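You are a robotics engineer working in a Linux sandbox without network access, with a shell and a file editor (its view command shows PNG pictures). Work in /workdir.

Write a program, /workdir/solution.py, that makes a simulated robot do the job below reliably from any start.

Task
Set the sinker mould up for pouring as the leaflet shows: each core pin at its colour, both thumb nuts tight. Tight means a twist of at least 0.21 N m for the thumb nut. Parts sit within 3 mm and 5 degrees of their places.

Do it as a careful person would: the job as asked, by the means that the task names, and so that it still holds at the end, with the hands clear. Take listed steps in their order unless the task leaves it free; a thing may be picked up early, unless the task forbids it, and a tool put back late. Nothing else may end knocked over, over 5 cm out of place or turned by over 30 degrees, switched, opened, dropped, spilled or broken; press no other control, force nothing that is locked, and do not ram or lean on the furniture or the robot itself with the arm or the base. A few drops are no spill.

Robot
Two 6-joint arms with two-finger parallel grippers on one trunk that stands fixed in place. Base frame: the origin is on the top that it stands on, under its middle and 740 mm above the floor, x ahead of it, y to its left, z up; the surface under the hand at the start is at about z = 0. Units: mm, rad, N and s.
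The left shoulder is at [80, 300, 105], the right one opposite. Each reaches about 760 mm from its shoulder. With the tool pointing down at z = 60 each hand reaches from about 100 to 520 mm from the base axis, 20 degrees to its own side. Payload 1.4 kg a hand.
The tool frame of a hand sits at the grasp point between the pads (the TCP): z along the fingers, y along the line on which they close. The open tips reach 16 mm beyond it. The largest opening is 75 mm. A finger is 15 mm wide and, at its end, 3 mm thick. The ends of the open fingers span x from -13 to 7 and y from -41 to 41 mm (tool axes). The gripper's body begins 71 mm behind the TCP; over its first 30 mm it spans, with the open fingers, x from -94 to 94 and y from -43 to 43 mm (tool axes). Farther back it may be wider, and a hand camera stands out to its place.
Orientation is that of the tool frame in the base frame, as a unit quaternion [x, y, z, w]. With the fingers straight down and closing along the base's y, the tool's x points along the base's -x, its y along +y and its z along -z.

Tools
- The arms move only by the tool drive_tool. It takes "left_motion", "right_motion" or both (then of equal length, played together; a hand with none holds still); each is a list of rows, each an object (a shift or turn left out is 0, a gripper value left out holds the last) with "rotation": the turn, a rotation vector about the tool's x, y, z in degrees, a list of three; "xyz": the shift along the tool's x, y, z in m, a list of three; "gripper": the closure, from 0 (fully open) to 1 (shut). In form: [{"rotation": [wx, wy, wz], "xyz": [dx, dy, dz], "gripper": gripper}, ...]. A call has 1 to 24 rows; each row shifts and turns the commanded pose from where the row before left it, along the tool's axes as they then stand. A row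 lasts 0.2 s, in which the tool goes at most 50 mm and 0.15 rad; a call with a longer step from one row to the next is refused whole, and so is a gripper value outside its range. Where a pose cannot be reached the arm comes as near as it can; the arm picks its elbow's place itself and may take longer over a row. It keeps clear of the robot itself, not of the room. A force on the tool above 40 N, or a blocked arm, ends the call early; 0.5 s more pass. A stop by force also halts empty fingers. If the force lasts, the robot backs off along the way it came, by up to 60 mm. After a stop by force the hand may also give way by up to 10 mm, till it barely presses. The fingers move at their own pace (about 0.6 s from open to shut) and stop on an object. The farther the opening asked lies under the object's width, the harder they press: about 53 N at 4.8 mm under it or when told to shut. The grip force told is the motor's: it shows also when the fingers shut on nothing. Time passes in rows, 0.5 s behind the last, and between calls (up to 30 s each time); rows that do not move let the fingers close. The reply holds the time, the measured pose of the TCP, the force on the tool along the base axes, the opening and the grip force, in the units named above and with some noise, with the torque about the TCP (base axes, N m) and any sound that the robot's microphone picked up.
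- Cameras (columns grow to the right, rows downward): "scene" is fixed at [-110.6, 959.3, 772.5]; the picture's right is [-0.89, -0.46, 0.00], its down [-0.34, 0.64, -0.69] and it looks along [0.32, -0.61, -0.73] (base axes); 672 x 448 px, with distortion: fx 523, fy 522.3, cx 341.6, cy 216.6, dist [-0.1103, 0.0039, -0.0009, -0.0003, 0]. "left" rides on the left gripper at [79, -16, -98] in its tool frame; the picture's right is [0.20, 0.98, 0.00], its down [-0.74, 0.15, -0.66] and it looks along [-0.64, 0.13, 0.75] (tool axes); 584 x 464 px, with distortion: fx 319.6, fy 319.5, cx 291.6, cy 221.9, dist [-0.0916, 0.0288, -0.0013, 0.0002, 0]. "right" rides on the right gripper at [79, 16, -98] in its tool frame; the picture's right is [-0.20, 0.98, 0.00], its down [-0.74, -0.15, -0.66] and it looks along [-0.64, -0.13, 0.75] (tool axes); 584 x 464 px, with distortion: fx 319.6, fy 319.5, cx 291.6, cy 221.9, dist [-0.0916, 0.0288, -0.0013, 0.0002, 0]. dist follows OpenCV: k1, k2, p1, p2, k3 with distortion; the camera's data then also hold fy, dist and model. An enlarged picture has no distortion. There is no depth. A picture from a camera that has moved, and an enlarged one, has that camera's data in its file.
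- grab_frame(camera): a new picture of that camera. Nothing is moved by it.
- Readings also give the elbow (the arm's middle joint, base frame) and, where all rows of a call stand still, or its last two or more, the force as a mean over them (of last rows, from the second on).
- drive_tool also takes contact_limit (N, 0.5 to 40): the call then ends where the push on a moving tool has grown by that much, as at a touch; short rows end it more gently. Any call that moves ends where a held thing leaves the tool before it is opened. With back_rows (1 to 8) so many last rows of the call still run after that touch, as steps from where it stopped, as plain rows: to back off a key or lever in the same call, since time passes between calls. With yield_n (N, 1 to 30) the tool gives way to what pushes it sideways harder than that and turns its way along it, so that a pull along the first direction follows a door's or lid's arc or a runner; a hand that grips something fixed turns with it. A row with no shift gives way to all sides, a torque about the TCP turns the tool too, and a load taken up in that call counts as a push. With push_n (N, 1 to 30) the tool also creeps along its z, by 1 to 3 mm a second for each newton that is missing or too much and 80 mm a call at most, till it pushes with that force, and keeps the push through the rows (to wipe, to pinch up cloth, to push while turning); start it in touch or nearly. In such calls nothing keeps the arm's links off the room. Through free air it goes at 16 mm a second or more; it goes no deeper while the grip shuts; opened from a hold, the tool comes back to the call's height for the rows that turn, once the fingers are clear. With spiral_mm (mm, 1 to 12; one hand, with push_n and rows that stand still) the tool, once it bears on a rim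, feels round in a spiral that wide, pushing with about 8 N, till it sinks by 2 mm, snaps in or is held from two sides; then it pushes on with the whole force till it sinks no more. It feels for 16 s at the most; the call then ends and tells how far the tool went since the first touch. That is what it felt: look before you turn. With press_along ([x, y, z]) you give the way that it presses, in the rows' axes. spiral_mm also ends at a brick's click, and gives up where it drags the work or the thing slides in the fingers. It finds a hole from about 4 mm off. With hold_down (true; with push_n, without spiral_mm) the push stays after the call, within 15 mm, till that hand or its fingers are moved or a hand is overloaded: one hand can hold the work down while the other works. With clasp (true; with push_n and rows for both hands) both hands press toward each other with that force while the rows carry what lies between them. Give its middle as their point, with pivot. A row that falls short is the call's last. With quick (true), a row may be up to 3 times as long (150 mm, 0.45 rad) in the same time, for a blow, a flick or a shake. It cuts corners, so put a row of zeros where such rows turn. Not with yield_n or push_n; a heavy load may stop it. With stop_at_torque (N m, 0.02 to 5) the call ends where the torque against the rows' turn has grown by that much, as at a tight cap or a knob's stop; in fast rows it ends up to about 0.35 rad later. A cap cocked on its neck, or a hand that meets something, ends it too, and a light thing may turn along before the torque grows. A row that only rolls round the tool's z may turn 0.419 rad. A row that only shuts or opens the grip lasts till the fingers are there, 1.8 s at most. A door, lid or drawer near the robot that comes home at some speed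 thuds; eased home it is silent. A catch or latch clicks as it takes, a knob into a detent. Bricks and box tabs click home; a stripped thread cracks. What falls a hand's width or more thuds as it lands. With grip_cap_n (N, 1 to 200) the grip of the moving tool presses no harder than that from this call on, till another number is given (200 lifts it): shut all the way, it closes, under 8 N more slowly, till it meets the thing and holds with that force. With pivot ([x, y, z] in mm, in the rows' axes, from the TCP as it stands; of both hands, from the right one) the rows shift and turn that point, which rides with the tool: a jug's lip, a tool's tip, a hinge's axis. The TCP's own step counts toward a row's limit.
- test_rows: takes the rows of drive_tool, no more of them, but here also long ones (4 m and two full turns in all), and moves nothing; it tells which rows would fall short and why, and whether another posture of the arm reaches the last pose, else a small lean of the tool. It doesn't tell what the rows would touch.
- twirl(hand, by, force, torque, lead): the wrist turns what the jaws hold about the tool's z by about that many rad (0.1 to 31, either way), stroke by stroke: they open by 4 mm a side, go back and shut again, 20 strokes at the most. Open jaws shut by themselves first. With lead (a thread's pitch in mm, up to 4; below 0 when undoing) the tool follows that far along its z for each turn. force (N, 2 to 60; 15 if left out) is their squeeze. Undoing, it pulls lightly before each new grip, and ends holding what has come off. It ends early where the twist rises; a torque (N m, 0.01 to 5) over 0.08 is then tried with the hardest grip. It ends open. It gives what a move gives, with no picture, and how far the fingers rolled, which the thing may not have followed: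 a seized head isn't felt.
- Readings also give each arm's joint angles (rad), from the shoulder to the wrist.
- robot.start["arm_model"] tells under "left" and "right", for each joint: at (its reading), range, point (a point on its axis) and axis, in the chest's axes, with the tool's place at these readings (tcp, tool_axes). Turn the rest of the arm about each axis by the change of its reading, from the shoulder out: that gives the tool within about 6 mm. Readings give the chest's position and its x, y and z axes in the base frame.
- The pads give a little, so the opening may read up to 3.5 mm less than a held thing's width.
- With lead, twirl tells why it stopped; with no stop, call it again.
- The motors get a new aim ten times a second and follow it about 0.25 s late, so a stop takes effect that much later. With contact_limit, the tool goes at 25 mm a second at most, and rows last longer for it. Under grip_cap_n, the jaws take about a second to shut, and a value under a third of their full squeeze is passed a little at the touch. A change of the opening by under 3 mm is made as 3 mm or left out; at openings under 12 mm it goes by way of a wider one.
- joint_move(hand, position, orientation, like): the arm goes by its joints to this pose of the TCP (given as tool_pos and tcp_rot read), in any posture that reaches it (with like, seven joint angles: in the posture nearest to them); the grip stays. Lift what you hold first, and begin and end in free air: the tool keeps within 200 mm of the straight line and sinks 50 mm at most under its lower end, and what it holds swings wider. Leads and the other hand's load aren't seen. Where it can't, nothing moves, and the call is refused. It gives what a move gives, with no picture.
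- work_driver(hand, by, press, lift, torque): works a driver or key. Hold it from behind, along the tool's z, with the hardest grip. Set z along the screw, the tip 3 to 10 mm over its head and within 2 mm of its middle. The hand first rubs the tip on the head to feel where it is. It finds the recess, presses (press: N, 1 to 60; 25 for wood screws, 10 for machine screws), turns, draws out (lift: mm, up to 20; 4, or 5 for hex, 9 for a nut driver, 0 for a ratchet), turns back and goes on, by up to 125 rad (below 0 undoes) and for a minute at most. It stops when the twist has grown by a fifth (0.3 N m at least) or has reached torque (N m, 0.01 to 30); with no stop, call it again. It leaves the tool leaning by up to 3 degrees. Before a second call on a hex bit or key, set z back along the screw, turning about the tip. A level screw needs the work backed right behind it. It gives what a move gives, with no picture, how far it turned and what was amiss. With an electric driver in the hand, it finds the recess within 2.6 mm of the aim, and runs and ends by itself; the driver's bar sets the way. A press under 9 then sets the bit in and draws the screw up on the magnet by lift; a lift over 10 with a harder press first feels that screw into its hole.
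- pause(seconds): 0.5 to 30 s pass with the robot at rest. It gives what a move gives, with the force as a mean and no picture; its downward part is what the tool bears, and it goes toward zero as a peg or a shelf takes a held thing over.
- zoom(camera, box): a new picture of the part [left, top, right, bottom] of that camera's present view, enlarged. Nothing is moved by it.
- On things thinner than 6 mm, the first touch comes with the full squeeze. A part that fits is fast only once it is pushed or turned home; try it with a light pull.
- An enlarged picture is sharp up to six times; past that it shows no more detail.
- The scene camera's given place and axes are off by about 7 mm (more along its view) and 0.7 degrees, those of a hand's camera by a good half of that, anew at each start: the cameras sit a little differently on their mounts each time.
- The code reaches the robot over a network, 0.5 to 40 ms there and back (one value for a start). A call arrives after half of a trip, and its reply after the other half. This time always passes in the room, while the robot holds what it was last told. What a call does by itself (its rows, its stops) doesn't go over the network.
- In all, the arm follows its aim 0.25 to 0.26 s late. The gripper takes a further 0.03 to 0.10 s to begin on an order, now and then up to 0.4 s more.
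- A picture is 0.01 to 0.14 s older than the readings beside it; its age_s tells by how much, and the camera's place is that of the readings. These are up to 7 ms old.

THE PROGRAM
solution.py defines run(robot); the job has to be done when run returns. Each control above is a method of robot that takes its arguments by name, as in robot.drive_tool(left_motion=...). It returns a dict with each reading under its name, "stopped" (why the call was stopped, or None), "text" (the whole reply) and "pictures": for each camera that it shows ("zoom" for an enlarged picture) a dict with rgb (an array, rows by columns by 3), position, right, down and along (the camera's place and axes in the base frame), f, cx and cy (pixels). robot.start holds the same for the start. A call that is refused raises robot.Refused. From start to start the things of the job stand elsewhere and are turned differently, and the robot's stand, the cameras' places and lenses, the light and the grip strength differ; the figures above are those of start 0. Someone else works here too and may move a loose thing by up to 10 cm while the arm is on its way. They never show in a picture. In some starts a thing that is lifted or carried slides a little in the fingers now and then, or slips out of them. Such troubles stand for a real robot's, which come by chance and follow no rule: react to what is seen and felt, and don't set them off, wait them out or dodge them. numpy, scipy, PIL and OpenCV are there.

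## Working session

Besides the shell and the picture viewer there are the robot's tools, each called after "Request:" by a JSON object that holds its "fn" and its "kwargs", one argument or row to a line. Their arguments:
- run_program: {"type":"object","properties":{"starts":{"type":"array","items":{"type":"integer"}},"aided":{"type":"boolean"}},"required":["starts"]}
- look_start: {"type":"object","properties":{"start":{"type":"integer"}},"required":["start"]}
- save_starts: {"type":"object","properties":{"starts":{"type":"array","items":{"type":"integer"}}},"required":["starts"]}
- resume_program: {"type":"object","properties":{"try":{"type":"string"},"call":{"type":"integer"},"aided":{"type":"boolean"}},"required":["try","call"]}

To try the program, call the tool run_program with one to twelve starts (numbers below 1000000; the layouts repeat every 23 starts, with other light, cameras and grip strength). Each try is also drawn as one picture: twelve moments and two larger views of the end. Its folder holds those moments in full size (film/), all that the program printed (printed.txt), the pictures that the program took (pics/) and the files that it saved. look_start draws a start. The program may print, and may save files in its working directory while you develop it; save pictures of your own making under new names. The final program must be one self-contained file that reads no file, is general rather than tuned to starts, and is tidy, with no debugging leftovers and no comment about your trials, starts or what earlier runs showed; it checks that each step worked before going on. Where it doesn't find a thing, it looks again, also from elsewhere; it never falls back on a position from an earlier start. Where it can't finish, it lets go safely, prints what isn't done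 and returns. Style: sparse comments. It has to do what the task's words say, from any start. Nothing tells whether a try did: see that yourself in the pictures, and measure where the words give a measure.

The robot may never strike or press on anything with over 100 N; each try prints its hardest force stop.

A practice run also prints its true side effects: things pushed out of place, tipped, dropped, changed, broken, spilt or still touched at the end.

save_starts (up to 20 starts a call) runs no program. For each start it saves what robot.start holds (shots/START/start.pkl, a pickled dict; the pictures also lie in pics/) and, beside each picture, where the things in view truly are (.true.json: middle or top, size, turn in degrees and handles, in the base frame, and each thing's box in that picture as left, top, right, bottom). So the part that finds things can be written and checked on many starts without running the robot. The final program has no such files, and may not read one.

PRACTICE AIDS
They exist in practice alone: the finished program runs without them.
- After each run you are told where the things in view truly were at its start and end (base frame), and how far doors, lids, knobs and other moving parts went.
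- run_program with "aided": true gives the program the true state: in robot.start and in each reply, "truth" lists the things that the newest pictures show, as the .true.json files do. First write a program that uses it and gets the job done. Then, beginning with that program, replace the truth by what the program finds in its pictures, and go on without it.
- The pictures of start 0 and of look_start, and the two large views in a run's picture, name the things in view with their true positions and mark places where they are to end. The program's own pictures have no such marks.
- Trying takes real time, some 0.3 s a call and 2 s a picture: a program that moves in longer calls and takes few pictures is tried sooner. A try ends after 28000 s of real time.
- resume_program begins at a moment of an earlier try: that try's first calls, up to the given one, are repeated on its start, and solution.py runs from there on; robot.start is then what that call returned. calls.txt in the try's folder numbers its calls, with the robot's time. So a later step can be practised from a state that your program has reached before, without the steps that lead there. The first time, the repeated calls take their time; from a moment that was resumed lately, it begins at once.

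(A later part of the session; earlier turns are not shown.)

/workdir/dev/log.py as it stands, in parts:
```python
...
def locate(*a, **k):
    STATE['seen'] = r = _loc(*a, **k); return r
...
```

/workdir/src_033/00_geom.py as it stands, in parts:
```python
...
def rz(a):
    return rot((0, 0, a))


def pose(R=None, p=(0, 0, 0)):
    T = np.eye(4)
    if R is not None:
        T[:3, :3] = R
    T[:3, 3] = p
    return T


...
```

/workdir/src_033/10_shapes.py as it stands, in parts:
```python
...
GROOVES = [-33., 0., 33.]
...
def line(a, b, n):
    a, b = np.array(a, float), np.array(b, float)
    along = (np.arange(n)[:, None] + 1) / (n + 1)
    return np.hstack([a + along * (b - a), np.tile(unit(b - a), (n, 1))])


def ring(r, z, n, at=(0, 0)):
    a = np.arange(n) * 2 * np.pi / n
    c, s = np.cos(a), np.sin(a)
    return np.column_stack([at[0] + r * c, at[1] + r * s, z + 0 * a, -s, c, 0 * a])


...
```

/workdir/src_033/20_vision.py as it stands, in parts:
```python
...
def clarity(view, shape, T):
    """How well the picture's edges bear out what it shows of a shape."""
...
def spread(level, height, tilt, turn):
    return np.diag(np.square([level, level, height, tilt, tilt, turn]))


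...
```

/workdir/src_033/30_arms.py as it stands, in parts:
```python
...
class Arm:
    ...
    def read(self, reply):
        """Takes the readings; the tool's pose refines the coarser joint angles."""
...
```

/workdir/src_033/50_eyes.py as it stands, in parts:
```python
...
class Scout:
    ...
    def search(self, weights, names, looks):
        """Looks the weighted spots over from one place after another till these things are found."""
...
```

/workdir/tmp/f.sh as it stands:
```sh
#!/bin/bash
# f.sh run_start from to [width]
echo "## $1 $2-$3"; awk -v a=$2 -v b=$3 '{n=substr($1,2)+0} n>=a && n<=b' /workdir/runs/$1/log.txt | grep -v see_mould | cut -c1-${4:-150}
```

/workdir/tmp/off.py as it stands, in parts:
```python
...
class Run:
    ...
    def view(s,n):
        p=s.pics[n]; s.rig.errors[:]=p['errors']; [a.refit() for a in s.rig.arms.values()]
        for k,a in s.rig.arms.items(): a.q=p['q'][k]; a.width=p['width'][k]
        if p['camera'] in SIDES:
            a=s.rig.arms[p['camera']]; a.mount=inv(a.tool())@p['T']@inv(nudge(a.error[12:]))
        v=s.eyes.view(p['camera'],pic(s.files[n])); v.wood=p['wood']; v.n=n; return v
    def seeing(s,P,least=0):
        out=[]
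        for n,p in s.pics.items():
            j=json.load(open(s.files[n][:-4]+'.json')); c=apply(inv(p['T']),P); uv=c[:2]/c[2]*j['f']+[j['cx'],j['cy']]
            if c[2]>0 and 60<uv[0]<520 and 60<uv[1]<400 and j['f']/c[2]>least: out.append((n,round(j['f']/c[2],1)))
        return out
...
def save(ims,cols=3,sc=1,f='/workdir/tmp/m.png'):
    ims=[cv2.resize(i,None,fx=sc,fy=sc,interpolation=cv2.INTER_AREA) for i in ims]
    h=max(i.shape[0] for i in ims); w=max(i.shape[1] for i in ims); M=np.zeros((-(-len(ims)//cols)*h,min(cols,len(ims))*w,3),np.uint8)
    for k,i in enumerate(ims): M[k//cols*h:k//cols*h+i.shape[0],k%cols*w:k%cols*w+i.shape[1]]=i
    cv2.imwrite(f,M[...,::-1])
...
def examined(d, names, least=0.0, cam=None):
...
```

```bash
cd /workdir; tmp/f.sh 034_start116 555 900 210; cat tmp/off.py
```

```text
## 034_start116 555-900
[555 650s] DROP 18.94 [  9.64  14.34 109.26]
[557 653s] TROUBLE in install dropped
[557 653s] MISHAP free_hands
[560 655s] LOSE top[297.5 248.3 124. ] z[-0.03  0.02  1.  ] s0.86
[562 659s] go left [202. 116. 341.] [ 0.47 -0.38  1.43  1.48  1.2   1.13] err [-0.7  0.1 -0.1]
[565 659s] examine left blue[186.1 222.5   7.6] z[0.98 0.07 0.19] s0.67 -> blue[185.8 222.1  10. ] z[0.97 0.05 0.25] s0.71
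[566 659s] examine left blue[186.2 222.4   8.1] z[0.97 0.06 0.24] s0.67 -> blue[185.8 222.1  10.1] z[0.97 0.05 0.25] s0.69
[567 659s] examine left dowel[183.  220.4   5.1] z[0.99 0.11 0.01] s0.47 -> dowel[182.7 220.8   5. ] z[ 0.99  0.12 -0.  ] s0.36
[567 659s] ===== ['top']
[569 672s] go left [401. 359. 122.] [-0.48  0.45  1.45  1.48  1.11  1.27] err [-2.4 -2.  -0.4]
[571 672s] placed red 0.73 [-0.6   0.73  0.3   1.07 -0.   -0.39]
[573 672s] placed yellow 0.71 [-0.17 -0.42  0.06  0.72  0.    0.08]
[575 672s] placed blue 0.37 [ 4.85 -2.2  -0.09 -1.26 -0.07  3.54]
[577 676s] go left [169. 202. 116.] [ 0.12 -0.57  2.33  1.47  1.27  1.81] err [ 0.9 -0.7  0.1]
[579 676s] placed blue 0.30 [-5.62  2.88 -0.74  1.48 -0.03 -1.49]
[581 681s] go left [298. 384. 160.] [-0.9  -0.34  2.25  1.05  0.85  1.47] err [0.4 0.6 0. ]
[583 681s] placed blue 0.22 [-7.73  0.11 -0.6  -2.04  0.16 -5.03]
[583 681s] TROUBLE in install a core pin has left its groove
[583 681s] MISHAP free_hands
[583 681s] ===== ['blue']
[583 681s] plan blue[235.6 227.1  26. ] z[ 1. -0.  0.] s0.79 [ 33. -45.  26.] left 2.98 slack 0 grasp [ 0. 90. 18.  0.] z [-0.  0. -1.] q [ 0.32 -0.05  2.23  1.    1.55  0.23] stop None
[587 688s] go left [236. 227.  83.] [ 0.32 -0.09  2.08  1.19  1.55  0.23] err [0.3 0.1 0.1]
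[588 688s] examine left blue[235.6 227.1  26. ] z[ 1. -0.  0.] s0.79 -> blue[233.9 217.6  26.1] z[-1.    0.05 -0.01] s0.00
[590 692s] LOSE blue[235.6 227.1  26. ] z[ 1. -0.  0.] s0.79
[592 695s] go left [208. 136. 233.] [ 0.53 -0.3   1.69  1.48  1.39  1.01] err [0.4 0.4 1.1]
[595 695s] examine left blue[187.  221.7   8.5] z[0.97 0.06 0.22] s0.69 -> blue[186.7 221.2  10.3] z[0.97 0.05 0.26] s0.77
[596 695s] plan blue[186.7 221.2  10.3] z[0.97 0.05 0.26] s0.77 [ 33. -45.  26.] left 5.24 slack 0 grasp [ 0. 80. 18.  0.] z [ 0.08  0.   -1.  ] q [ 0.45 -0.29  2.48  0.92  1.59  0.42] stop None
[598 705s] go left [185. 221.  66.] [ 0.45 -0.35  2.33  1.12  1.59  0.42] err [-0.2 -0.3 -0.4]
[599 705s] examine left blue[186.7 221.2  10.3] z[0.97 0.05 0.26] s0.77 -> blue[188.  222.5  10.3] z[0.96 0.05 0.26] s0.87
[601 710s]   glide z 38.74 miss [ 0.37 -0.19 -0.18] ()  F [-0.2, 0.4, 0.3]
[602 710s] examine left blue[188.  222.5  10.3] z[0.96 0.05 0.26] s0.87 -> blue[187.7 222.   10.4] z[0.96 0.05 0.26] s0.82
[604 716s]   glide z 21.83 miss [-0.02  0.59 -0.  ] (0.1,)  F [0.0, -0.2, -0.9]
[607 720s] load 0.80 w 11.80 [-0.27  0.13 11.73] [-0.983, -0.0, -0.185]
[611 724s] go left [237. 228.  69.] [0.28 0.09 2.01 1.26 1.5  0.19] err [0.  0.7 0.3]
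[614 726s] load 0.80 w 11.80 [-0.27  0.22 11.76] [-0.983, -0.0, -0.184]
[617 730s]   glide z 42.56 miss [ 0.41  0.49 -0.03] ()  F [-0.5, -0.3, 0.0]
[619 734s]   glide z 42.56 miss [-0.14 -0.53 -0.27] ()  F [0.9, 0.0, -0.2]
[622 738s]   glide z 37.93 miss [ 0.42  0.2  -0.31] (0.05, 0.015) 1.50 F [-0.8, 0.0, 1.0]
[623 738s] load 0.79 w 11.80 [-0.3   0.27 11.77] [-0.983, 0.0, -0.185]
[630 742s] placed blue 0.81 [ 0.16  0.02 -0.33  0.71  0.    0.04]
[630 742s] DONE
[630 742s] ===== ['top']
[635 750s] go left [297. 383. 160.] [-0.9  -0.35  2.25  1.05  0.85  1.47] err [-0.4  0.  -0.6]
[637 750s] placed red 0.81 [-0.27  0.13 -0.1   1.2  -0.    0.03]
[639 750s] placed yellow 0.71 [ 0.2  -0.82 -0.32  0.95  0.01  0.45]
[641 750s] placed blue 0.69 [ 0.53 -0.52 -0.36  0.65 -0.   -0.02]
[641 750s] plan top[376.7 262.4   8. ] z[0. 0. 1.] s0.71 [ 0.  0. 34.] left 0.64 slack 0 grasp [ 0.  0. 18.  0.] z [ 0.  0. -1.] q [ 0.25  0.33  1.85  1.    1.55 -1.34] stop None
[645 761s] go left [377. 262.  69.] [ 0.25  0.28  1.73  1.17  1.55 -1.34] err [-0.2 -0.1 -0.5]
[646 761s] examine left top[376.7 262.4   8. ] z[0. 0. 1.] s0.71 -> top[375.9 258.6  13.3] z[-0. -0.  1.] s0.33
[648 764s] LOSE top[376.7 262.4   8. ] z[0. 0. 1.] s0.71
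[650 767s] go left [305. 267. 249.] [ 0.61 -0.28  1.75  1.48  2.05 -1.66] err [ 0.2  0.3 -1.2]
[652 767s] plan top[376.1 262.1  14. ] z[-0.23 -0.02  0.97] s0.73 [ 0.  0. 34.] left 1.47 slack 0 grasp [ 0.  0. 18.  0.] z [ 0.23  0.02 -0.97] q [-0.    0.05  2.19  0.71  1.57  1.57] stop None
[656 794s] go left [372. 262.  73.] [-0.    0.    2.06  0.9   1.58  1.57] err [-0.3  0.4 -2.2]
[657 794s] examine left top[376.1 262.1  14. ] z[-0.23 -0.02  0.97] s0.73 -> top[376.3 262.6  14.4] z[-0.24 -0.02  0.97] s0.82
[659 799s]   glide z 47.41 miss [ 0.03 -0.31  0.  ] ()  F [0.0, -0.5, -0.4]
[660 799s] examine left top[376.3 262.6  14.4] z[-0.24 -0.02  0.97] s0.82 -> top[375.8 263.   13.8] z[-0.23 -0.01  0.97] s0.53
[662 804s]   glide z 29.86 miss [ 0.64  0.02 -0.09] (0.1,)  F [0.4, 0.0, -0.7]
[665 807s] load 0.70 w 53.90 [ 1.26  0.27 15.74] [0.006, 0.011, -1.0]
[673 822s] go left [280. 259. 122.] [ 0.37 -0.1   1.93  1.34  1.56 -1.29] err [ 0.2 -0.8 -0. ]
[676 824s] load 0.71 w 53.90 [ 1.44  0.29 15.85] [0.006, 0.006, -1.0]
[679 828s]   glide z 95.70 miss [ 0.77 -0.67 -0.29] ()  F [3.1, -1.0, -3.1]
[681 831s]   glide z 95.70 miss [0.67 0.04 0.79] ()  F [0.0, 0.5, -3.0]
[683 835s]   glide z 95.70 miss [-0.15 -0.71 -0.41] ()  F [-0.9, -0.4, -4.1]
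[686 839s]   glide z 95.80 miss [ 0.44  0.26 -0.12] ()  F [0.0, 0.3, -3.4]
[689 843s]   glide z 87.27 miss [-0.55 -0.14  0.05] (0.08,)  F [-1.3, 0.6, -5.4]
[691 847s]   glide z 70.27 miss [0.   0.17 0.47] (0.08,)  F [0.6, -0.2, -3.2]
[693 851s]   glide z 59.27 miss [-0.08 -0.13  0.71] (0.08,)  F [-0.1, 0.1, -3.1]
[695 857s]   press z 49.77 miss [-0.52 -0.73  1.34] 5 F [1.9, 0.1, -1.6]
[701 861s] placed top 0.77 [ 0.1  -0.77  1.21 -0.03 -0.36  0.09]
[701 861s] DONE
[706 869s] go left [164. 479. 275.] [-1.   -0.45  1.6   1.4   1.58 -0.  ] err [-0.8 -0.2  1.1]
[706 869s] real 1597.45 cpu 290.34
import glob,json,pickle,sys,time
for f in sorted(glob.glob('/workdir/src/*.py')): exec(compile(open(f).read(),f,'exec'))
np.set_printoptions(precision=2,suppress=True,linewidth=190)
ASKED=[]
def pic(f):
    p=json.load(open(f[:-4]+'.json')); p['rgb']=cv2.imread(f)[...,::-1].copy(); return p
class Run:
    def __init__(s,d):
        s.d=d; s.L=pickle.load(open(d+'/log.pkl','rb')); s.pics={p['n']:p for p in s.L['pics']}
        fs=sorted(f for f in glob.glob(d+'/pics/*.png') if '/000_' not in f); fs.sort(key=lambda f:int(f.split('/')[-1].split('_')[0]))
        s.files=dict(zip(sorted(s.pics),fs))
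        first=next(c[3] for c in s.L['calls'] if 'left_tool_pos' in c[3])
        class R: start=dict(first,pictures={c:pic(f'{d}/pics/000_{c}.png') for c in('scene','left','right')}); Refused=KeyError; test_rows=lambda s,**k: (ASKED.append(k),{'text':'every row'})[1]
        if 'start' in s.L: R.start.update(s.L['start'])
        s.robot=R(); s.rig=Rig(s.robot); s.eyes=Eyes(s.robot,s.rig); s.rig.errors[:]=s.L['errors']; [a.refit() for a in s.rig.arms.values()]; s.rig.first=s.L['first']; s.rig.cov=s.L['cov']
        s.things=[Thing(n,T,sc,None,p) for n,T,sc,p in s.L['things']]
    def view(s,n):
        p=s.pics[n]; s.rig.errors[:]=p['errors']; [a.refit() for a in s.rig.arms.values()]
        for k,a in s.rig.arms.items(): a.q=p['q'][k]; a.width=p['width'][k]
        if p['camera'] in SIDES:
            a=s.rig.arms[p['camera']]; a.mount=inv(a.tool())@p['T']@inv(nudge(a.error[12:]))
        v=s.eyes.view(p['camera'],pic(s.files[n])); v.wood=p['wood']; v.n=n; return v
    def seeing(s,P,least=0):
        out=[]
        for n,p in s.pics.items():
            j=json.load(open(s.files[n][:-4]+'.json')); c=apply(inv(p['T']),P); uv=c[:2]/c[2]*j['f']+[j['cx'],j['cy']]
            if c[2]>0 and 60<uv[0]<520 and 60<uv[1]<400 and j['f']/c[2]>least: out.append((n,round(j['f']/c[2],1)))
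        return out
def draw(v,shape,T,col=(0,255,0),im=None):
    im=v.rgb.copy() if im is None else im
    _,uv,_=v.trace(shape,T)
    for p,sh in zip(uv,v.shows(uv)):
        if abs(p).max()<5000: cv2.circle(im,tuple((p*8).round().astype(int)),8,col if sh else (255,0,255),-1,cv2.LINE_AA,3)
    return im
def save(ims,cols=3,sc=1,f='/workdir/tmp/m.png'):
    ims=[cv2.resize(i,None,fx=sc,fy=sc,interpolation=cv2.INTER_AREA) for i in ims]
    h=max(i.shape[0] for i in ims); w=max(i.shape[1] for i in ims); M=np.zeros((-(-len(ims)//cols)*h,min(cols,len(ims))*w,3),np.uint8)
    for k,i in enumerate(ims): M[k//cols*h:k//cols*h+i.shape[0],k%cols*w:k%cols*w+i.shape[1]]=i
    cv2.imwrite(f,M[...,::-1])
def joint_log(r,name='left'):
    a=r.rig.arms[name]; T=None; out=[]
    for n,c,k,rep in r.L['calls']:
        if c=='joint_move' and k['hand']==name: T=pose(Rotation.from_quat(k['orientation']).as_matrix(),k['position']); Ts=[T]
        elif c=='drive_tool' and name+'_motion' in k and T is not None:
            Ts=[]
            for w in k[name+'_motion']: T=T@pose(rot(np.radians(w['rotation'])),np.array(w['xyz'])*1000); Ts.append(T)
        else: continue
        a.read(rep); out.append((n,np.array([solve_joints(a.side,inv(a.foot)@t) for t in Ts]),a.q.copy(),rep))
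    return out
import re
def examined(d, names, least=0.0, cam=None):
    r=Run(d); out=[]
    for l in open(d+'/log.txt'):
        m=re.match(r'\[(\d+) .*examine (\w+) (\w+)\[(.*?)\] z\[(.*?)\] s(\S+) -> \w+\[(.*?)\] z\[(.*?)\] s(\S+)',l)
        if m and m[3] in names and float(m[9])>=least and (cam is None or m[2] in cam):
            f=lambda s:np.array(s.split(),float)
            mk=lambda p,z: pose(rot(np.cross(UP,unit(z))),p) if z[2]>.8 else lying(z,p)
            out.append((r,int(m[1]),m[3],mk(f(m[4]),f(m[5])),mk(f(m[7]),f(m[8])),float(m[9])))
    return out
def job_of(d):
    r=Run(d); j=Job(r.robot); L=r.L
    j.rig.errors[:]=L['errors']; [a.refit() for a in j.arms]; j.rig.first=L['first']; j.rig.cov=L['cov']; j.rig.sightings=L['sightings']
    j.world.things=r.things; j.world.height=L['height']; j.world.bare=L['bare']; j.world.surveyed=True
    j.mould=j.world.named('mould')[0]; j.ready=[a for a in j.arms if j.rig.count(a.name)>=7]
    for a in j.arms:
        for c in L['calls'][::-1]:
            if a.name+'_joint angles' in c[3]: a.read(c[3]); break
    return j
```

View /workdir/runs/034_start116/film.png

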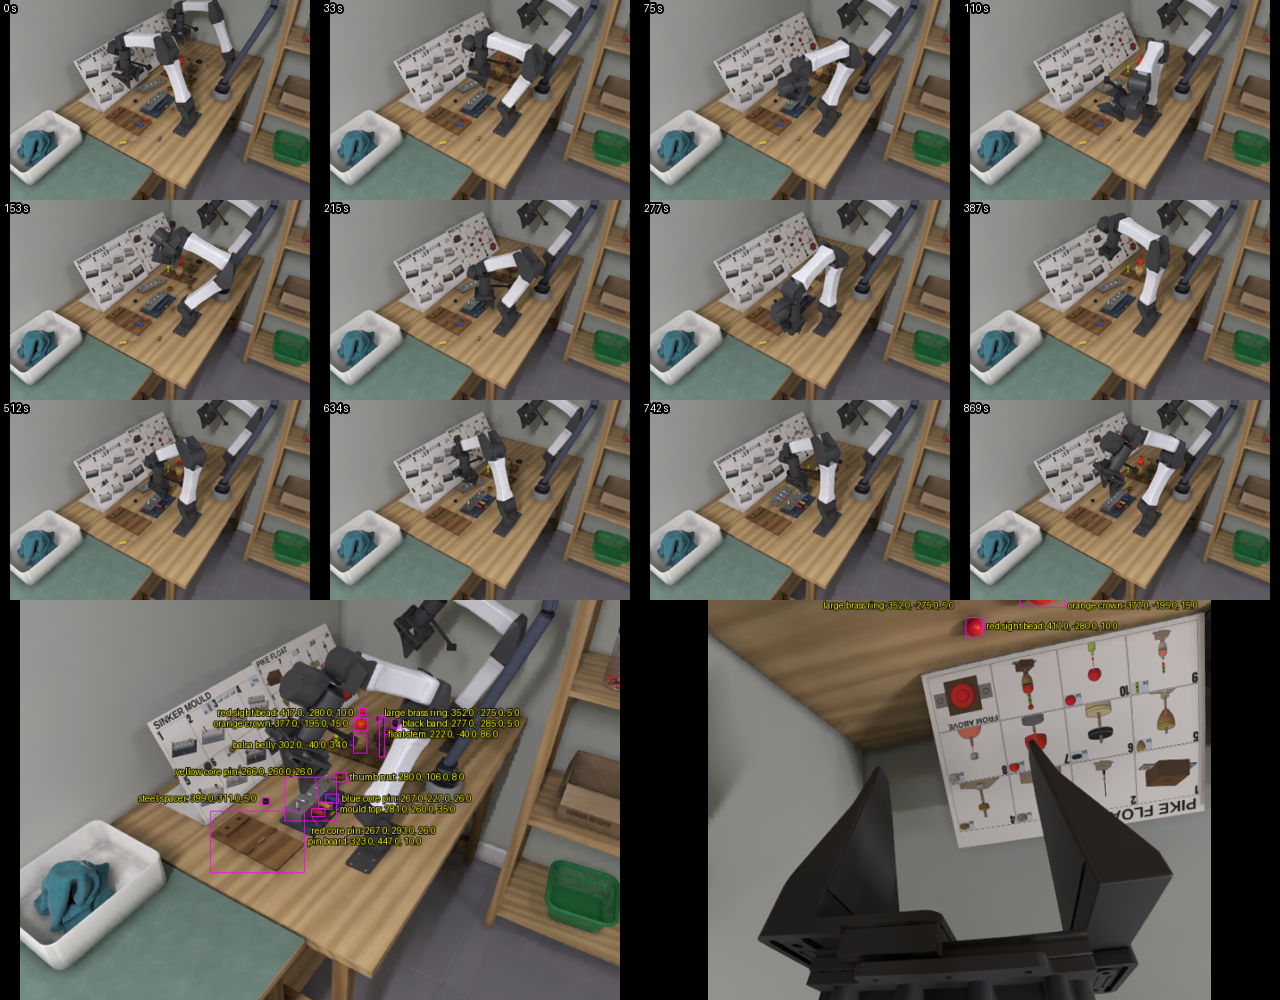

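```bash
cd /workdir && cat > tmp/t.py <<'E'
exec(open('/workdir/tmp/off.py').read())
r=Run('/workdir/runs/034_start116')
ns=[n for n in sorted(r.pics) if 535<n<556]
print(ns, [n for n in sorted(r.pics) if n>640])
ims=[r.view(n).rgb for n in (ns[-3],657,701)]
r=Run('/workdir/runs/034_start119')
print([n for n in sorted(r.pics) if n>520])
ims+=[r.view(sorted(r.pics)[-1]).rgb]
save(ims,2,1)
E
python tmp/t.py; tmp/f.sh 034_start119 449 900 170 | grep -vE "glide|go left"
```

```text
[536, 537, 538, 541, 544, 549] [641, 646, 651, 652, 657, 660, 665, 676, 677, 684, 687, 700, 701]
[521, 522, 523, 526, 527, 530, 531, 536, 539, 544, 552, 553, 556, 559, 560, 565, 566, 569, 570, 571, 572, 573, 574, 577, 580, 585, 597, 598, 605, 618, 619]
## 034_start119 449-900
[449 564s] LOSE top[415.2 220.1  93.3] z[-0.04  0.    1.  ] s0.86
[454 567s] examine left dowel[492.7 132.4   5. ] z[ 0.02 -1.    0.  ] s0.55 -> dowel[489.2 138.3  13.1] z[ 0. -1. -0.] s0.43
[455 567s] examine left dowel[367.5 -31.    5.1] z[ 0.03 -1.    0.01] s0.51 -> dowel[371.5 -29.2   5. ] z[-0.05  1.    0.  ] s0.36
[456 567s] examine left dowel[316.4 297.9  30.9] z[-0.  1.  0.] s0.51 -> dowel[318.  304.   38.3] z[-0.    1.    0.01] s0.40
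[457 567s] examine left dowel[500.6 204.1   5.1] z[-0.01  1.   -0.  ] s0.47 -> dowel[501.3 203.8   5. ] z[ 0.01 -1.    0.  ] s0.34
[458 567s] examine left dowel[312.4 276.2   4.9] z[-0.01  1.    0.01] s0.47 -> dowel[311.4 275.9   5. ] z[0.   1.   0.01] s0.24
[458 567s] ===== ['top']
[462 579s] placed red 0.42 [ 1.14 -0.41  0.17 -1.73  0.03 -0.97]
[464 579s] placed yellow 0.34 [ 1.96  5.27 -2.94  0.52 -0.01 -1.38]
[466 579s] placed blue 0.76 [ 0.81 -2.17 -0.29  0.55  0.01  0.89]
[472 589s] placed red 0.47 [-0.58 -1.37  2.85 -0.61 -0.   -0.01]
[474 589s] placed yellow 0.65 [-0.56  6.92  1.58 -0.56  0.04 -3.76]
[478 593s] placed yellow 0.30 [-0.29  8.22 -0.05  2.27 -0.06 -2.01]
[478 593s] TROUBLE in install a core pin has left its groove
[478 593s] MISHAP free_hands
[478 593s] ===== ['yellow']
[480 593s] plan yellow[236.1 360.9  26. ] z[1. 0. 0.] s0.72 [  0. -45.  26.] left 0.78 slack 0 grasp [ 0. 90. 18.  0.] z [-0. -0. -1.] q [-0.24 -0.07  2.25  1.    1.59 -0
[485 601s] examine left yellow[236.1 360.9  26. ] z[1. 0. 0.] s0.72 -> yellow[243.2 362.1  30. ] z[ 0.96 -0.03  0.29] s0.77
[488 608s] examine left yellow[243.2 362.1  30. ] z[ 0.96 -0.03  0.29] s0.77 -> yellow[242.9 361.9  30.4] z[ 0.96 -0.03  0.29] s0.77
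[493 620s] load 0.78 w 12.00 [-0.49 -0.19 13.05] [-1.0, 0.0, -0.005]
[500 627s] load 0.83 w 12.00 [-0.57 -0.12 13.16] [-1.0, 0.0, -0.007]
[507 635s] load 0.84 w 12.00 [-0.53 -0.09 13.1 ] [-1.0, 0.0, -0.011]
[514 640s] placed yellow 0.79 [ 0.31 -0.72 -0.18  0.74  0.    0.09]
[514 640s] DONE
[514 640s] ===== ['top']
[519 645s] placed red 0.56 [-0.77  0.79  1.11 -4.13 -0.01  0.2 ]
[521 645s] placed yellow 0.78 [ 0.28 -0.87 -0.41  0.86  0.    0.15]
[523 645s] placed blue 0.78 [ 0.58 -2.76 -0.23  0.19  0.    0.86]
[527 650s] placed blue 0.76 [ 0.5  -2.61 -0.34  0.48  0.01  0.74]
[531 654s] placed blue 0.76 [ 0.51 -2.8  -0.29  0.01 -0.    0.76]
[531 654s] TROUBLE in install a core pin has left its groove
[531 654s] MISHAP free_hands
[531 654s] ===== ['blue']
[533 654s] plan blue[236.1 327.8  26. ] z[1. 0. 0.] s0.82 [ 33. -45.  26.] left 2.93 slack 0 grasp [ 0. 90. 18.  0.] z [-0. -0. -1.] q [-0.11 -0.09  2.27  1.    1.58 -0.1
[536 660s] examine left blue[236.1 327.8  26. ] z[1. 0. 0.] s0.82 -> blue[234.  327.3  26. ] z[1.   0.01 0.  ] s0.76
[539 665s] examine left blue[234.  327.3  26. ] z[1.   0.01 0.  ] s0.82 -> blue[233.8 327.5  26. ] z[1.   0.01 0.  ] s0.81
[544 675s] load 0.83 w 12.00 [ 0.27  0.03 12.69] [-1.0, -0.0, -0.0]
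[552 680s] load 0.81 w 12.00 [ 0.08  0.12 12.97] [-1.0, -0.0, -0.002]
[559 688s] load 0.83 w 12.00 [ 0.15  0.07 12.89] [-1.0, -0.0, -0.006]
[566 693s] placed blue 0.78 [ 0.47 -0.18 -0.24  0.78  0.01  0.6 ]
[566 693s] DONE
[566 693s] ===== ['top']
[570 698s] placed red 0.52 [-1.15  0.86  1.61 -3.76  0.06 -0.81]
[572 698s] placed yellow 0.77 [ 0.29 -0.88 -0.3   0.87  0.    0.21]
[574 698s] placed blue 0.77 [ 0.4  -0.34 -0.33  0.67  0.    0.55]
[574 698s] plan top[408.6 232.6   8. ] z[0. 0. 1.] s0.85 [ 0.  0. 34.] left 0.87 slack 0 grasp [ 0.  0. 18.  0.] z [ 0.  0. -1.] q [0.08 0.38 1.79 1.02 1.58 1.77] stop No
[577 703s] examine left top[408.6 232.6   8. ] z[0. 0. 1.] s0.85 -> top[407.1 231.2   9.1] z[-0.  0.  1.] s0.83
[580 707s] examine left top[407.1 231.2   9.1] z[-0.  0.  1.] s0.85 -> top[407.6 232.3   9.2] z[-0.  0.  1.] s0.84
[585 716s] load 0.76 w 53.60 [ 0.79 -0.01 17.52] [-0.002, 0.003, -1.0]
[597 733s] load 0.79 w 53.60 [ 0.88 -0.03 17.53] [-0.002, 0.004, -1.0]
[613 761s]   press z 51.42 miss [-0.5   0.42  0.32] 5 F [0.5, -0.9, -3.6]
[619 766s] placed top 0.79 [ 0.07 -0.18  0.05  0.07  0.15 -0.09]
[619 766s] DONE
[623 773s] real 1335.40 cpu 167.10
```

View /workdir/tmp/m.png

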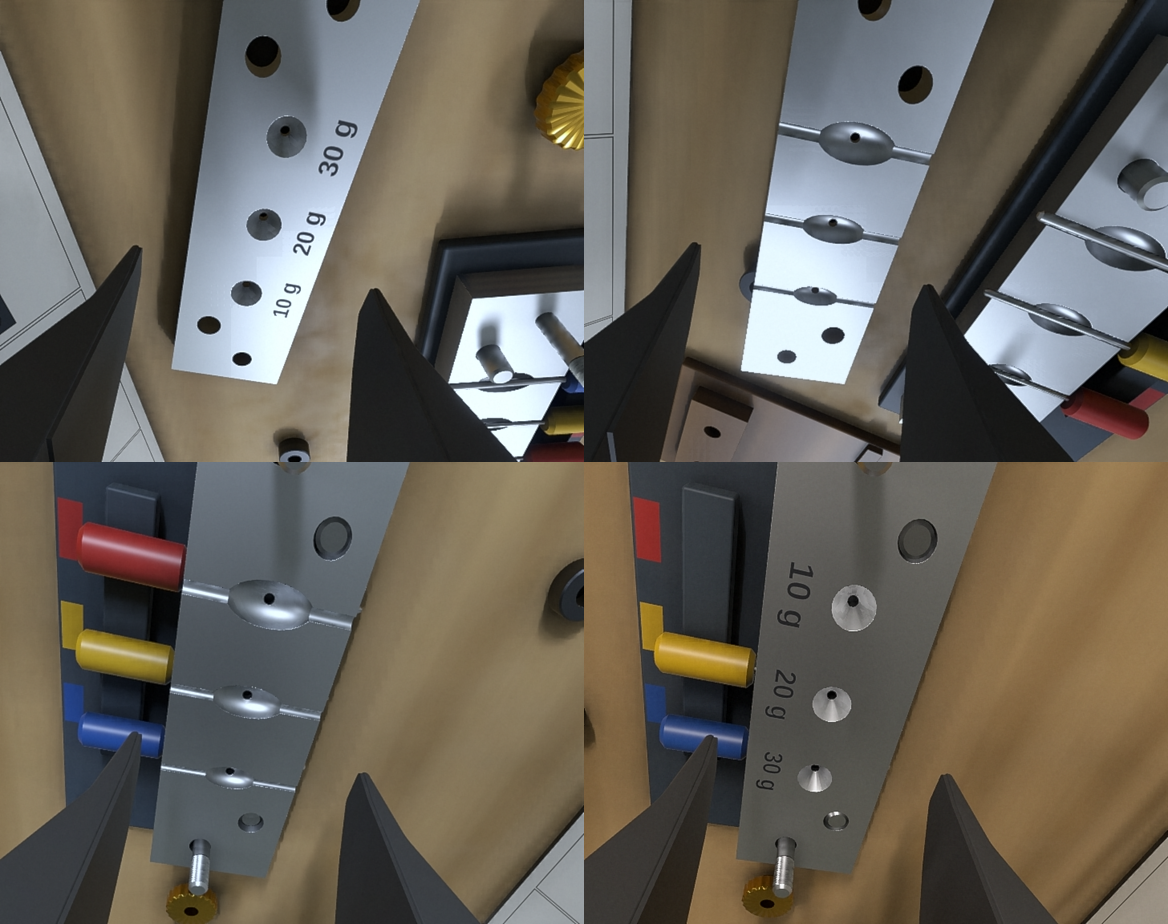

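```bash
cd /workdir
for s in 114 122 156; do echo; n=$(grep -n DROP runs/034_start$s/log.txt | cut -d: -f1); tail -n +$n runs/034_start$s/log.txt | grep -E "DROP|TROUBLE|LOSE|top\[|STOPPED|SOUND" | cut -c1-170 | head -22; done; sed -n 1,60p src/00_geom.py | grep -nE "JOINT_|TIP|HAND|OPEN"; cat > tmp/t.py <<'E'
exec(open('/workdir/tmp/off.py').read())
ims=[]
for s in (114,122,156):
    r=Run(f'/workdir/runs/034_start{s}')
    txt=open(r.d+'/log.txt').read()
    d=int(re.search(r'\[(\d+) \d+s\] DROP',txt)[1])
    P=np.array(re.findall(r'top\[(.*?)\]',txt)[-1].split(),float)
    c=[(n,sc) for n,sc in r.seeing(P,1.0) if n>d and sc<2.6 and r.pics[n]['camera']!='scene']
    print(s,P,c[:3],c[-3:])
    ims+=[r.view(c[0][0]).rgb, r.view(c[-1][0]).rgb]
save(ims,2,0.9)
E
python tmp/t.py
```

```text
[538 509s] DROP 66.27 [-2.89 64.27 86.63]
[540 512s] TROUBLE in install dropped
[543 514s] LOSE top[296.5 114.3 102.3] z[-0.02 -0.    1.  ] s0.85
[560 531s] LOSE top[297.8 114.5   8. ] z[0. 0. 1.] s0.83
[569 536s] TROUBLE in choose there is no way to take the top
[569 536s] TROUBLE in install there is no way to take the top
[577 548s] LOSE top[298.6 114.1   8. ] z[0. 0. 1.] s0.84
[583 554s] TROUBLE in choose there is no way to take the top
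[583 554s] TROUBLE in install there is no way to take the top
[591 566s] LOSE top[298.6 115.2   8. ] z[0. 0. 1.] s0.83
[596 571s] TROUBLE in choose there is no way to take the top
[596 571s] TROUBLE in install there is no way to take the top
[604 583s] plan top[298.9 114.7   8. ] z[0. 0. 1.] s0.82 [ 0.  0. 34.] left 8.77 slack 1 grasp [ 0. 10.  8.  0.] z [ 0.   -0.17 -0.98] q [ 0.72  0.18  2.01  0.81  1.47 -0
[607 586s] examine left top[298.9 114.7   8. ] z[0. 0. 1.] s0.82 -> top[297.8 112.6   9. ] z[-0.01 -0.    1.  ] s0.80
[607 586s] LOSE top[297.8 112.6   9. ] z[-0.01 -0.    1.  ] s0.82
[613 590s] TROUBLE in choose there is no way to take the top
[613 590s] TROUBLE in install there is no way to take the top
[621 601s] plan top[298.8 112.5   8. ] z[0. 0. 1.] s0.84 [ 0.  0. 34.] left 8.45 slack 1 grasp [  0. -10.   8.   0.] z [-0.    0.17 -0.98] q [ 0.86  0.43  1.73  1.08  1.7
[624 605s] examine left top[298.8 112.5   8. ] z[0. 0. 1.] s0.84 -> top[296.2 113.3   9.2] z[-0.   -0.01  1.  ] s0.82
[624 605s] LOSE top[296.2 113.3   9.2] z[-0.   -0.01  1.  ] s0.84
[632 610s] TROUBLE in choose there is no way to take the top
[632 610s] TROUBLE in install there is no way to take the top

[496 538s] DROP 27.87 [ -1.09  24.07 101.29]
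[498 541s] TROUBLE in install dropped
[501 543s] LOSE top[306.4 361.  115.7] z[-0.03  0.01  1.  ] s0.88
[508 547s] LOSE top[334.  372.2  20.6] z[ 0.49 -0.02  0.87] s0.81
[516 576s] TROUBLE in choose there is no way to take the top
[516 576s] TROUBLE in install there is no way to take the top
[516 576s] LOSE top[333.5 373.   21. ] z[ 0.49 -0.02  0.87] s0.81
[524 606s] TROUBLE in choose there is no way to take the top
[524 606s] TROUBLE in install there is no way to take the top
[524 606s] LOSE top[334.2 370.9  20.6] z[ 0.49 -0.02  0.87] s0.81
[529 632s] TROUBLE in choose there is no way to take the top
[529 632s] TROUBLE in install there is no way to take the top
[529 632s] LOSE top[333.8 372.5  19.2] z[ 0.49 -0.01  0.87] s0.85
[537 660s] TROUBLE in choose there is no way to take the top
[537 660s] TROUBLE in install there is no way to take the top
[537 660s] LOSE top[334.8 371.   20.8] z[ 0.49 -0.02  0.87] s0.80
[542 688s] TROUBLE in choose there is no way to take the top
[542 688s] TROUBLE in install there is no way to take the top
[542 688s] LOSE top[333.8 372.5  20.4] z[ 0.49 -0.01  0.87] s0.83
[549 716s] TROUBLE in choose there is no way to take the top
[549 716s] TROUBLE in install there is no way to take the top

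[362 452s] DROP 8.34 [  7.13  -1.22 110.51]
[364 454s] TROUBLE in install dropped
[367 457s] LOSE top[278.8 355.7 122.8] z[-0.02 -0.02  1.  ] s0.76
[419 541s] TROUBLE in install a core pin has left its groove
[432 554s] LOSE yellow[235.4 360.9  26. ] z[ 1. -0.  0.] s0.82
[466 596s] LOSE blue[235.2 327.9  26. ] z[ 1. -0.  0.] s0.85
[582 638s] LOSE blue[191.1 300.1  10.5] z[0.85 0.46 0.27] s0.80
[634 677s] STOPPED drive_tool stopped in row 6 (left hand): the held thing left the tool; the commanded pose is now the measured one
[634 677s] TROUBLE in install stopped in row 6 (left hand): the held thing left the tool; the commanded pose is now the measured one
[639 683s] LOSE blue[192.9 300.   97.7] z[0.84 0.47 0.27] s0.78
[673 730s] TROUBLE in insert something holds the hand up
[675 732s] TROUBLE in install something holds the hand up
[731 787s] TROUBLE in insert something holds the hand up
[733 790s] TROUBLE in install something holds the hand up
[811 847s] TROUBLE in insert something holds the hand up
[813 850s] TROUBLE in install something holds the hand up
[884 907s] TROUBLE in insert something holds the hand up
[886 910s] TROUBLE in install something holds the hand up
[955 968s] TROUBLE in insert something holds the hand up
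[957 970s] TROUBLE in install something holds the hand up
[1205 1134s] TROUBLE in put_aside something holds the hand up
[1205 1134s] TROUBLE in install something holds the hand up
114 [297.4 111.8   8. ] [(547, np.float64(1.6)), (564, np.float64(1.6)), (581, np.float64(1.6))] [(637, np.float64(1.3)), (639, np.float64(1.3)), (645, np.float64(1.7))]
122 [333.8 372.5  20.4] [(505, np.float64(1.7)), (512, np.float64(1.7)), (520, np.float64(1.7))] [(533, np.float64(1.7)), (541, np.float64(1.8)), (546, np.float64(1.7))]
156 [278.8 355.7 122.8] [(370, np.float64(1.0)), (377, np.float64(2.0)), (390, np.float64(2.0))] [(446, np.float64(1.8)), (451, np.float64(1.9)), (642, np.float64(1.4))]
```

View /workdir/tmp/m.png

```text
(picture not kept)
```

```bash
cd /workdir; grep -nE "^(JOINT_|TIP|HAND|OPEN|[A-Z_, ]+ = )" src/00_geom.py src/30_arms.py | cut -c1-190; grep -n "def lying" -A8 src/00_geom.py; cat > tmp/t.py <<'E'
exec(open('/workdir/tmp/off.py').read())
r=Run('/workdir/runs/034_start156')
for t in r.things:
    if t.name in('top','mould'): print(t.name,t.at,t.T[:3,2],t.T[:3,0],t.score,t.placed)
FUN=np.vstack([ring(7., 8, 14, (x, 0)) for x in GROOVES])
def GR(ws): return np.vstack([line((x+s*w,y0,8),(x+s*w,y1,8),5) for x,w in zip(GROOVES,ws) for s in(-1,1) for y0,y1 in((-26,-13),(13,26))])
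for d in sorted(glob.glob('/workdir/runs/034_*'))+sorted(glob.glob('/workdir/runs/032_*')):
    out=[]
    for r,n,name,G,S,sc in examined(d,['top'],.5):
        v=r.view(n)
        best=max((locate(v,'top',S@pose(rz(a)),spread(5,3,.05,.2),3,np.arange(-.2,.21,.02)) for a in np.arange(0,6.28,.39)),key=lambda t:t.score)
        out.append('%d:%.2f f%.2f g%.2f'%(n,best.score,clarity(v,lambda e:FUN,best.T),clarity(v,lambda e:GR((1.9,1.6,1.25)),best.T)))
    print(d[-12:],' | '.join(out),flush=True)
E
timeout 550 python tmp/t.py
```

```text
src/00_geom.py:48:    T = np.eye(4)
src/00_geom.py:104:UP = np.array([0., 0., 1.])
src/00_geom.py:105:DOWN = np.diag([-1., 1., -1.])
src/00_geom.py:106:SIDES = {'left': 1, 'right': -1}
src/00_geom.py:107:JOINT_LOW = np.array([-2.583, -1.535, 0.035, -1.535, 0.035, -2.059])
src/00_geom.py:108:JOINT_HIGH = np.array([3.019, 2.059, 3.054, 1.535, 3.106, 2.059])
src/00_geom.py:109:UPPER_ARM, FOREARM, WRIST, HAND = 264., (-60., 0., 245.), 74.1, (44., 0., 166.2)
src/00_geom.py:110:OPEN = 75.
src/00_geom.py:111:TIP = 15.5
src/00_geom.py:129:    R = rz(-swing) @ T[:3, :3]
src/30_arms.py:3:PLAY = np.radians([0.15, 0.35, 0.35, 0.25, 0.2, 0.2])  # by how much friction lets a joint trail
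src/30_arms.py:4:STIFFNESS = np.array([80e3, 80e3, 80e3, 10e3, 10e3, 10e3])
src/30_arms.py:13:    R = T[:3, :3]
src/30_arms.py:70:        F = self.frames(q)[:6]
src/30_arms.py:88:        J = self.jacobian(q, self.tool(q)[:3, 3])
src/30_arms.py:106:        T = self.tool(q) @ self.hold if self.load else self.tool(q)
src/30_arms.py:114:        T = self.nominal(aim)
src/30_arms.py:166:        J = self.jacobian(q, apply(self.tool(q), point))
src/30_arms.py:222:ARM_DOUBT = np.r_[np.radians([1.5, 0.8, 0.8, 2, 2, 2]), np.repeat([3, 0.009, 4, 0.006], 3)]
src/30_arms.py:223:DOUBT = np.r_[ARM_DOUBT, ARM_DOUBT, np.repeat([10, 0.012], 3), 1e3, 1e3, 10]
src/30_arms.py:224:BACKLASH = 0.0015
src/30_arms.py:250:        H = np.zeros((6, len(DOUBT)))
src/30_arms.py:255:            J = arm.jacobian(q, point)
src/30_arms.py:278:                T = self.camera(name, q) @ relative
97:def lying(axis, centre):
98-    """A pose with z along the axis and y level."""
99-    z = unit(np.array(axis, float))
100-    y = unit(np.cross(UP, z))
101-    return pose(np.column_stack([np.cross(y, z), y, z]), centre)
102-
103-
104-UP = np.array([0., 0., 1.])
105-DOWN = np.diag([-1., 1., -1.])
mould [279.98 360.69   0.  ] [0. 0. 1.] [-0. -1.  0.] 0.0 True
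top [319.07 366.34   8.  ] [0. 0. 1.] [0.98 0.19 0.  ] 0.7315876093438094 False
034_start113 452:0.88 f0.66 g0.17 | 455:0.89 f0.64 g0.20 | 480:0.87 f0.74 g0.20 | 483:0.86 f0.65 g0.18 | 739:0.88 f0.72 g0.17 | 742:0.87 f0.69 g0.16
034_start114 524:0.83 f0.76 g0.12 | 527:0.84 f0.75 g0.14 | 607:0.82 f0.70 g0.15 | 624:0.82 f0.80 g0.13
034_start116 541:0.80 f0.58 g0.14 | 544:0.80 f0.56 g0.17 | 657:0.83 f0.38 g0.76 | 660:0.81 f0.36 g0.74
034_start119 369:0.84 f0.78 g0.13 | 372:0.83 f0.73 g0.11 | 402:0.83 f0.74 g0.17 | 405:0.80 f0.64 g0.18 | 577:0.83 f0.60 g0.19 | 580:0.84 f0.61 g0.21
034_start120 309:0.79 f0.81 g0.13 | 312:0.79 f0.70 g0.13 | 343:0.79 f0.66 g0.18 | 346:0.78 f0.60 g0.21 | 744:0.79 f0.80 g0.12 | 747:0.79 f0.75 g0.15
034_start122 482:0.81 f0.58 g0.17 | 485:0.82 f0.55 g0.21
034_start148 426:0.85 f0.64 g0.18 | 429:0.85 f0.63 g0.20 | 542:0.82 f0.35 g0.46 | 545:0.82 f0.39 g0.46 | 607:0.83 f0.36 g0.79 | 610:0.81 f0.34 g0.81 | 819:0.80 f0.43 g0.32 | 822:0.80 f0.45 g0.40 | 850:0.77 f0.31 g0.68 | 853:0.77 f0.30 g0.65
034_start150 336:0.88 f0.68 g0.22 | 339:0.86 f0.64 g0.18 | 342:0.86 f0.63 g0.22 | 376:0.83 f0.35 g0.48 | 379:0.83 f0.35 g0.49
034_start153 371:0.81 f0.59 g0.21 | 374:0.77 f0.53 g0.18 | 500:0.77 f0.31 g0.75 | 503:0.78 f0.31 g0.74 | 549:0.78 f0.36 g0.46 | 552:0.75 f0.31 g0.42 | 728:0.79 f0.36 g0.38 | 731:0.79 f0.36 g0.44 | 762:0.77 f0.32 g0.74 | 765:0.79 f0.29 g0.73 | 806:0.77 f0.35 g0.73 | 809:0.77 f0.42 g0.74 | 977:0.74 f0.31 g0.72 | 980:0.79 f0.32 g0.74 | 1017:0.75 f0.32 g0.73 | 1020:0.76 f0.34 g0.78 | 1185:0.79 f0.36 g0.43 | 1190:0.78 f0.28 g0.40 | 1233:0.78 f0.31 g0.73 | 1236:0.77 f0.40 g0.77 | 1398:0.78 f0.33 g0.45 | 1403:0.79 f0.32 g0.36 | 1444:0.75 f0.32 g0.73 | 1449:0.76 f0.36 g0.74 | 1608:0.78 f0.31 g0.75 | 1611:0.78 f0.35 g0.78
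034_start156 330:0.79 f0.83 g0.11 | 346:0.75 f0.50 g0.18 | 349:0.76 f0.53 g0.23
032_start112 380:0.83 f0.79 g0.09 | 383:0.82 f0.72 g0.13
032_start114 483:0.82 f0.77 g0.15 | 486:0.84 f0.75 g0.14
032_start115 400:0.83 f0.77 g0.12 | 403:0.83 f0.71 g0.14
032_start116 390:0.80 f0.59 g0.16 | 393:0.79 f0.55 g0.14
032_start117 494:0.67 f0.47 g0.15 | 497:0.68 f0.41 g0.17
032_start118 535:0.75 f0.73 g0.17 | 539:0.73 f0.68 g0.20
032_start119 377:0.83 f0.79 g0.11 | 380:0.84 f0.74 g0.13
032_start120 331:0.79 f0.79 g0.12 | 334:0.79 f0.75 g0.13
032_start121 363:0.80 f0.59 g0.16 | 366:0.84 f0.61 g0.22
032_start122 475:0.82 f0.61 g0.18 | 478:0.81 f0.53 g0.20
032_start131 519:0.78 f0.75 g0.13 | 524:0.77 f0.74 g0.12
032_start135 412:0.72 f0.79 g0.11 | 415:0.72 f0.79 g0.10
```

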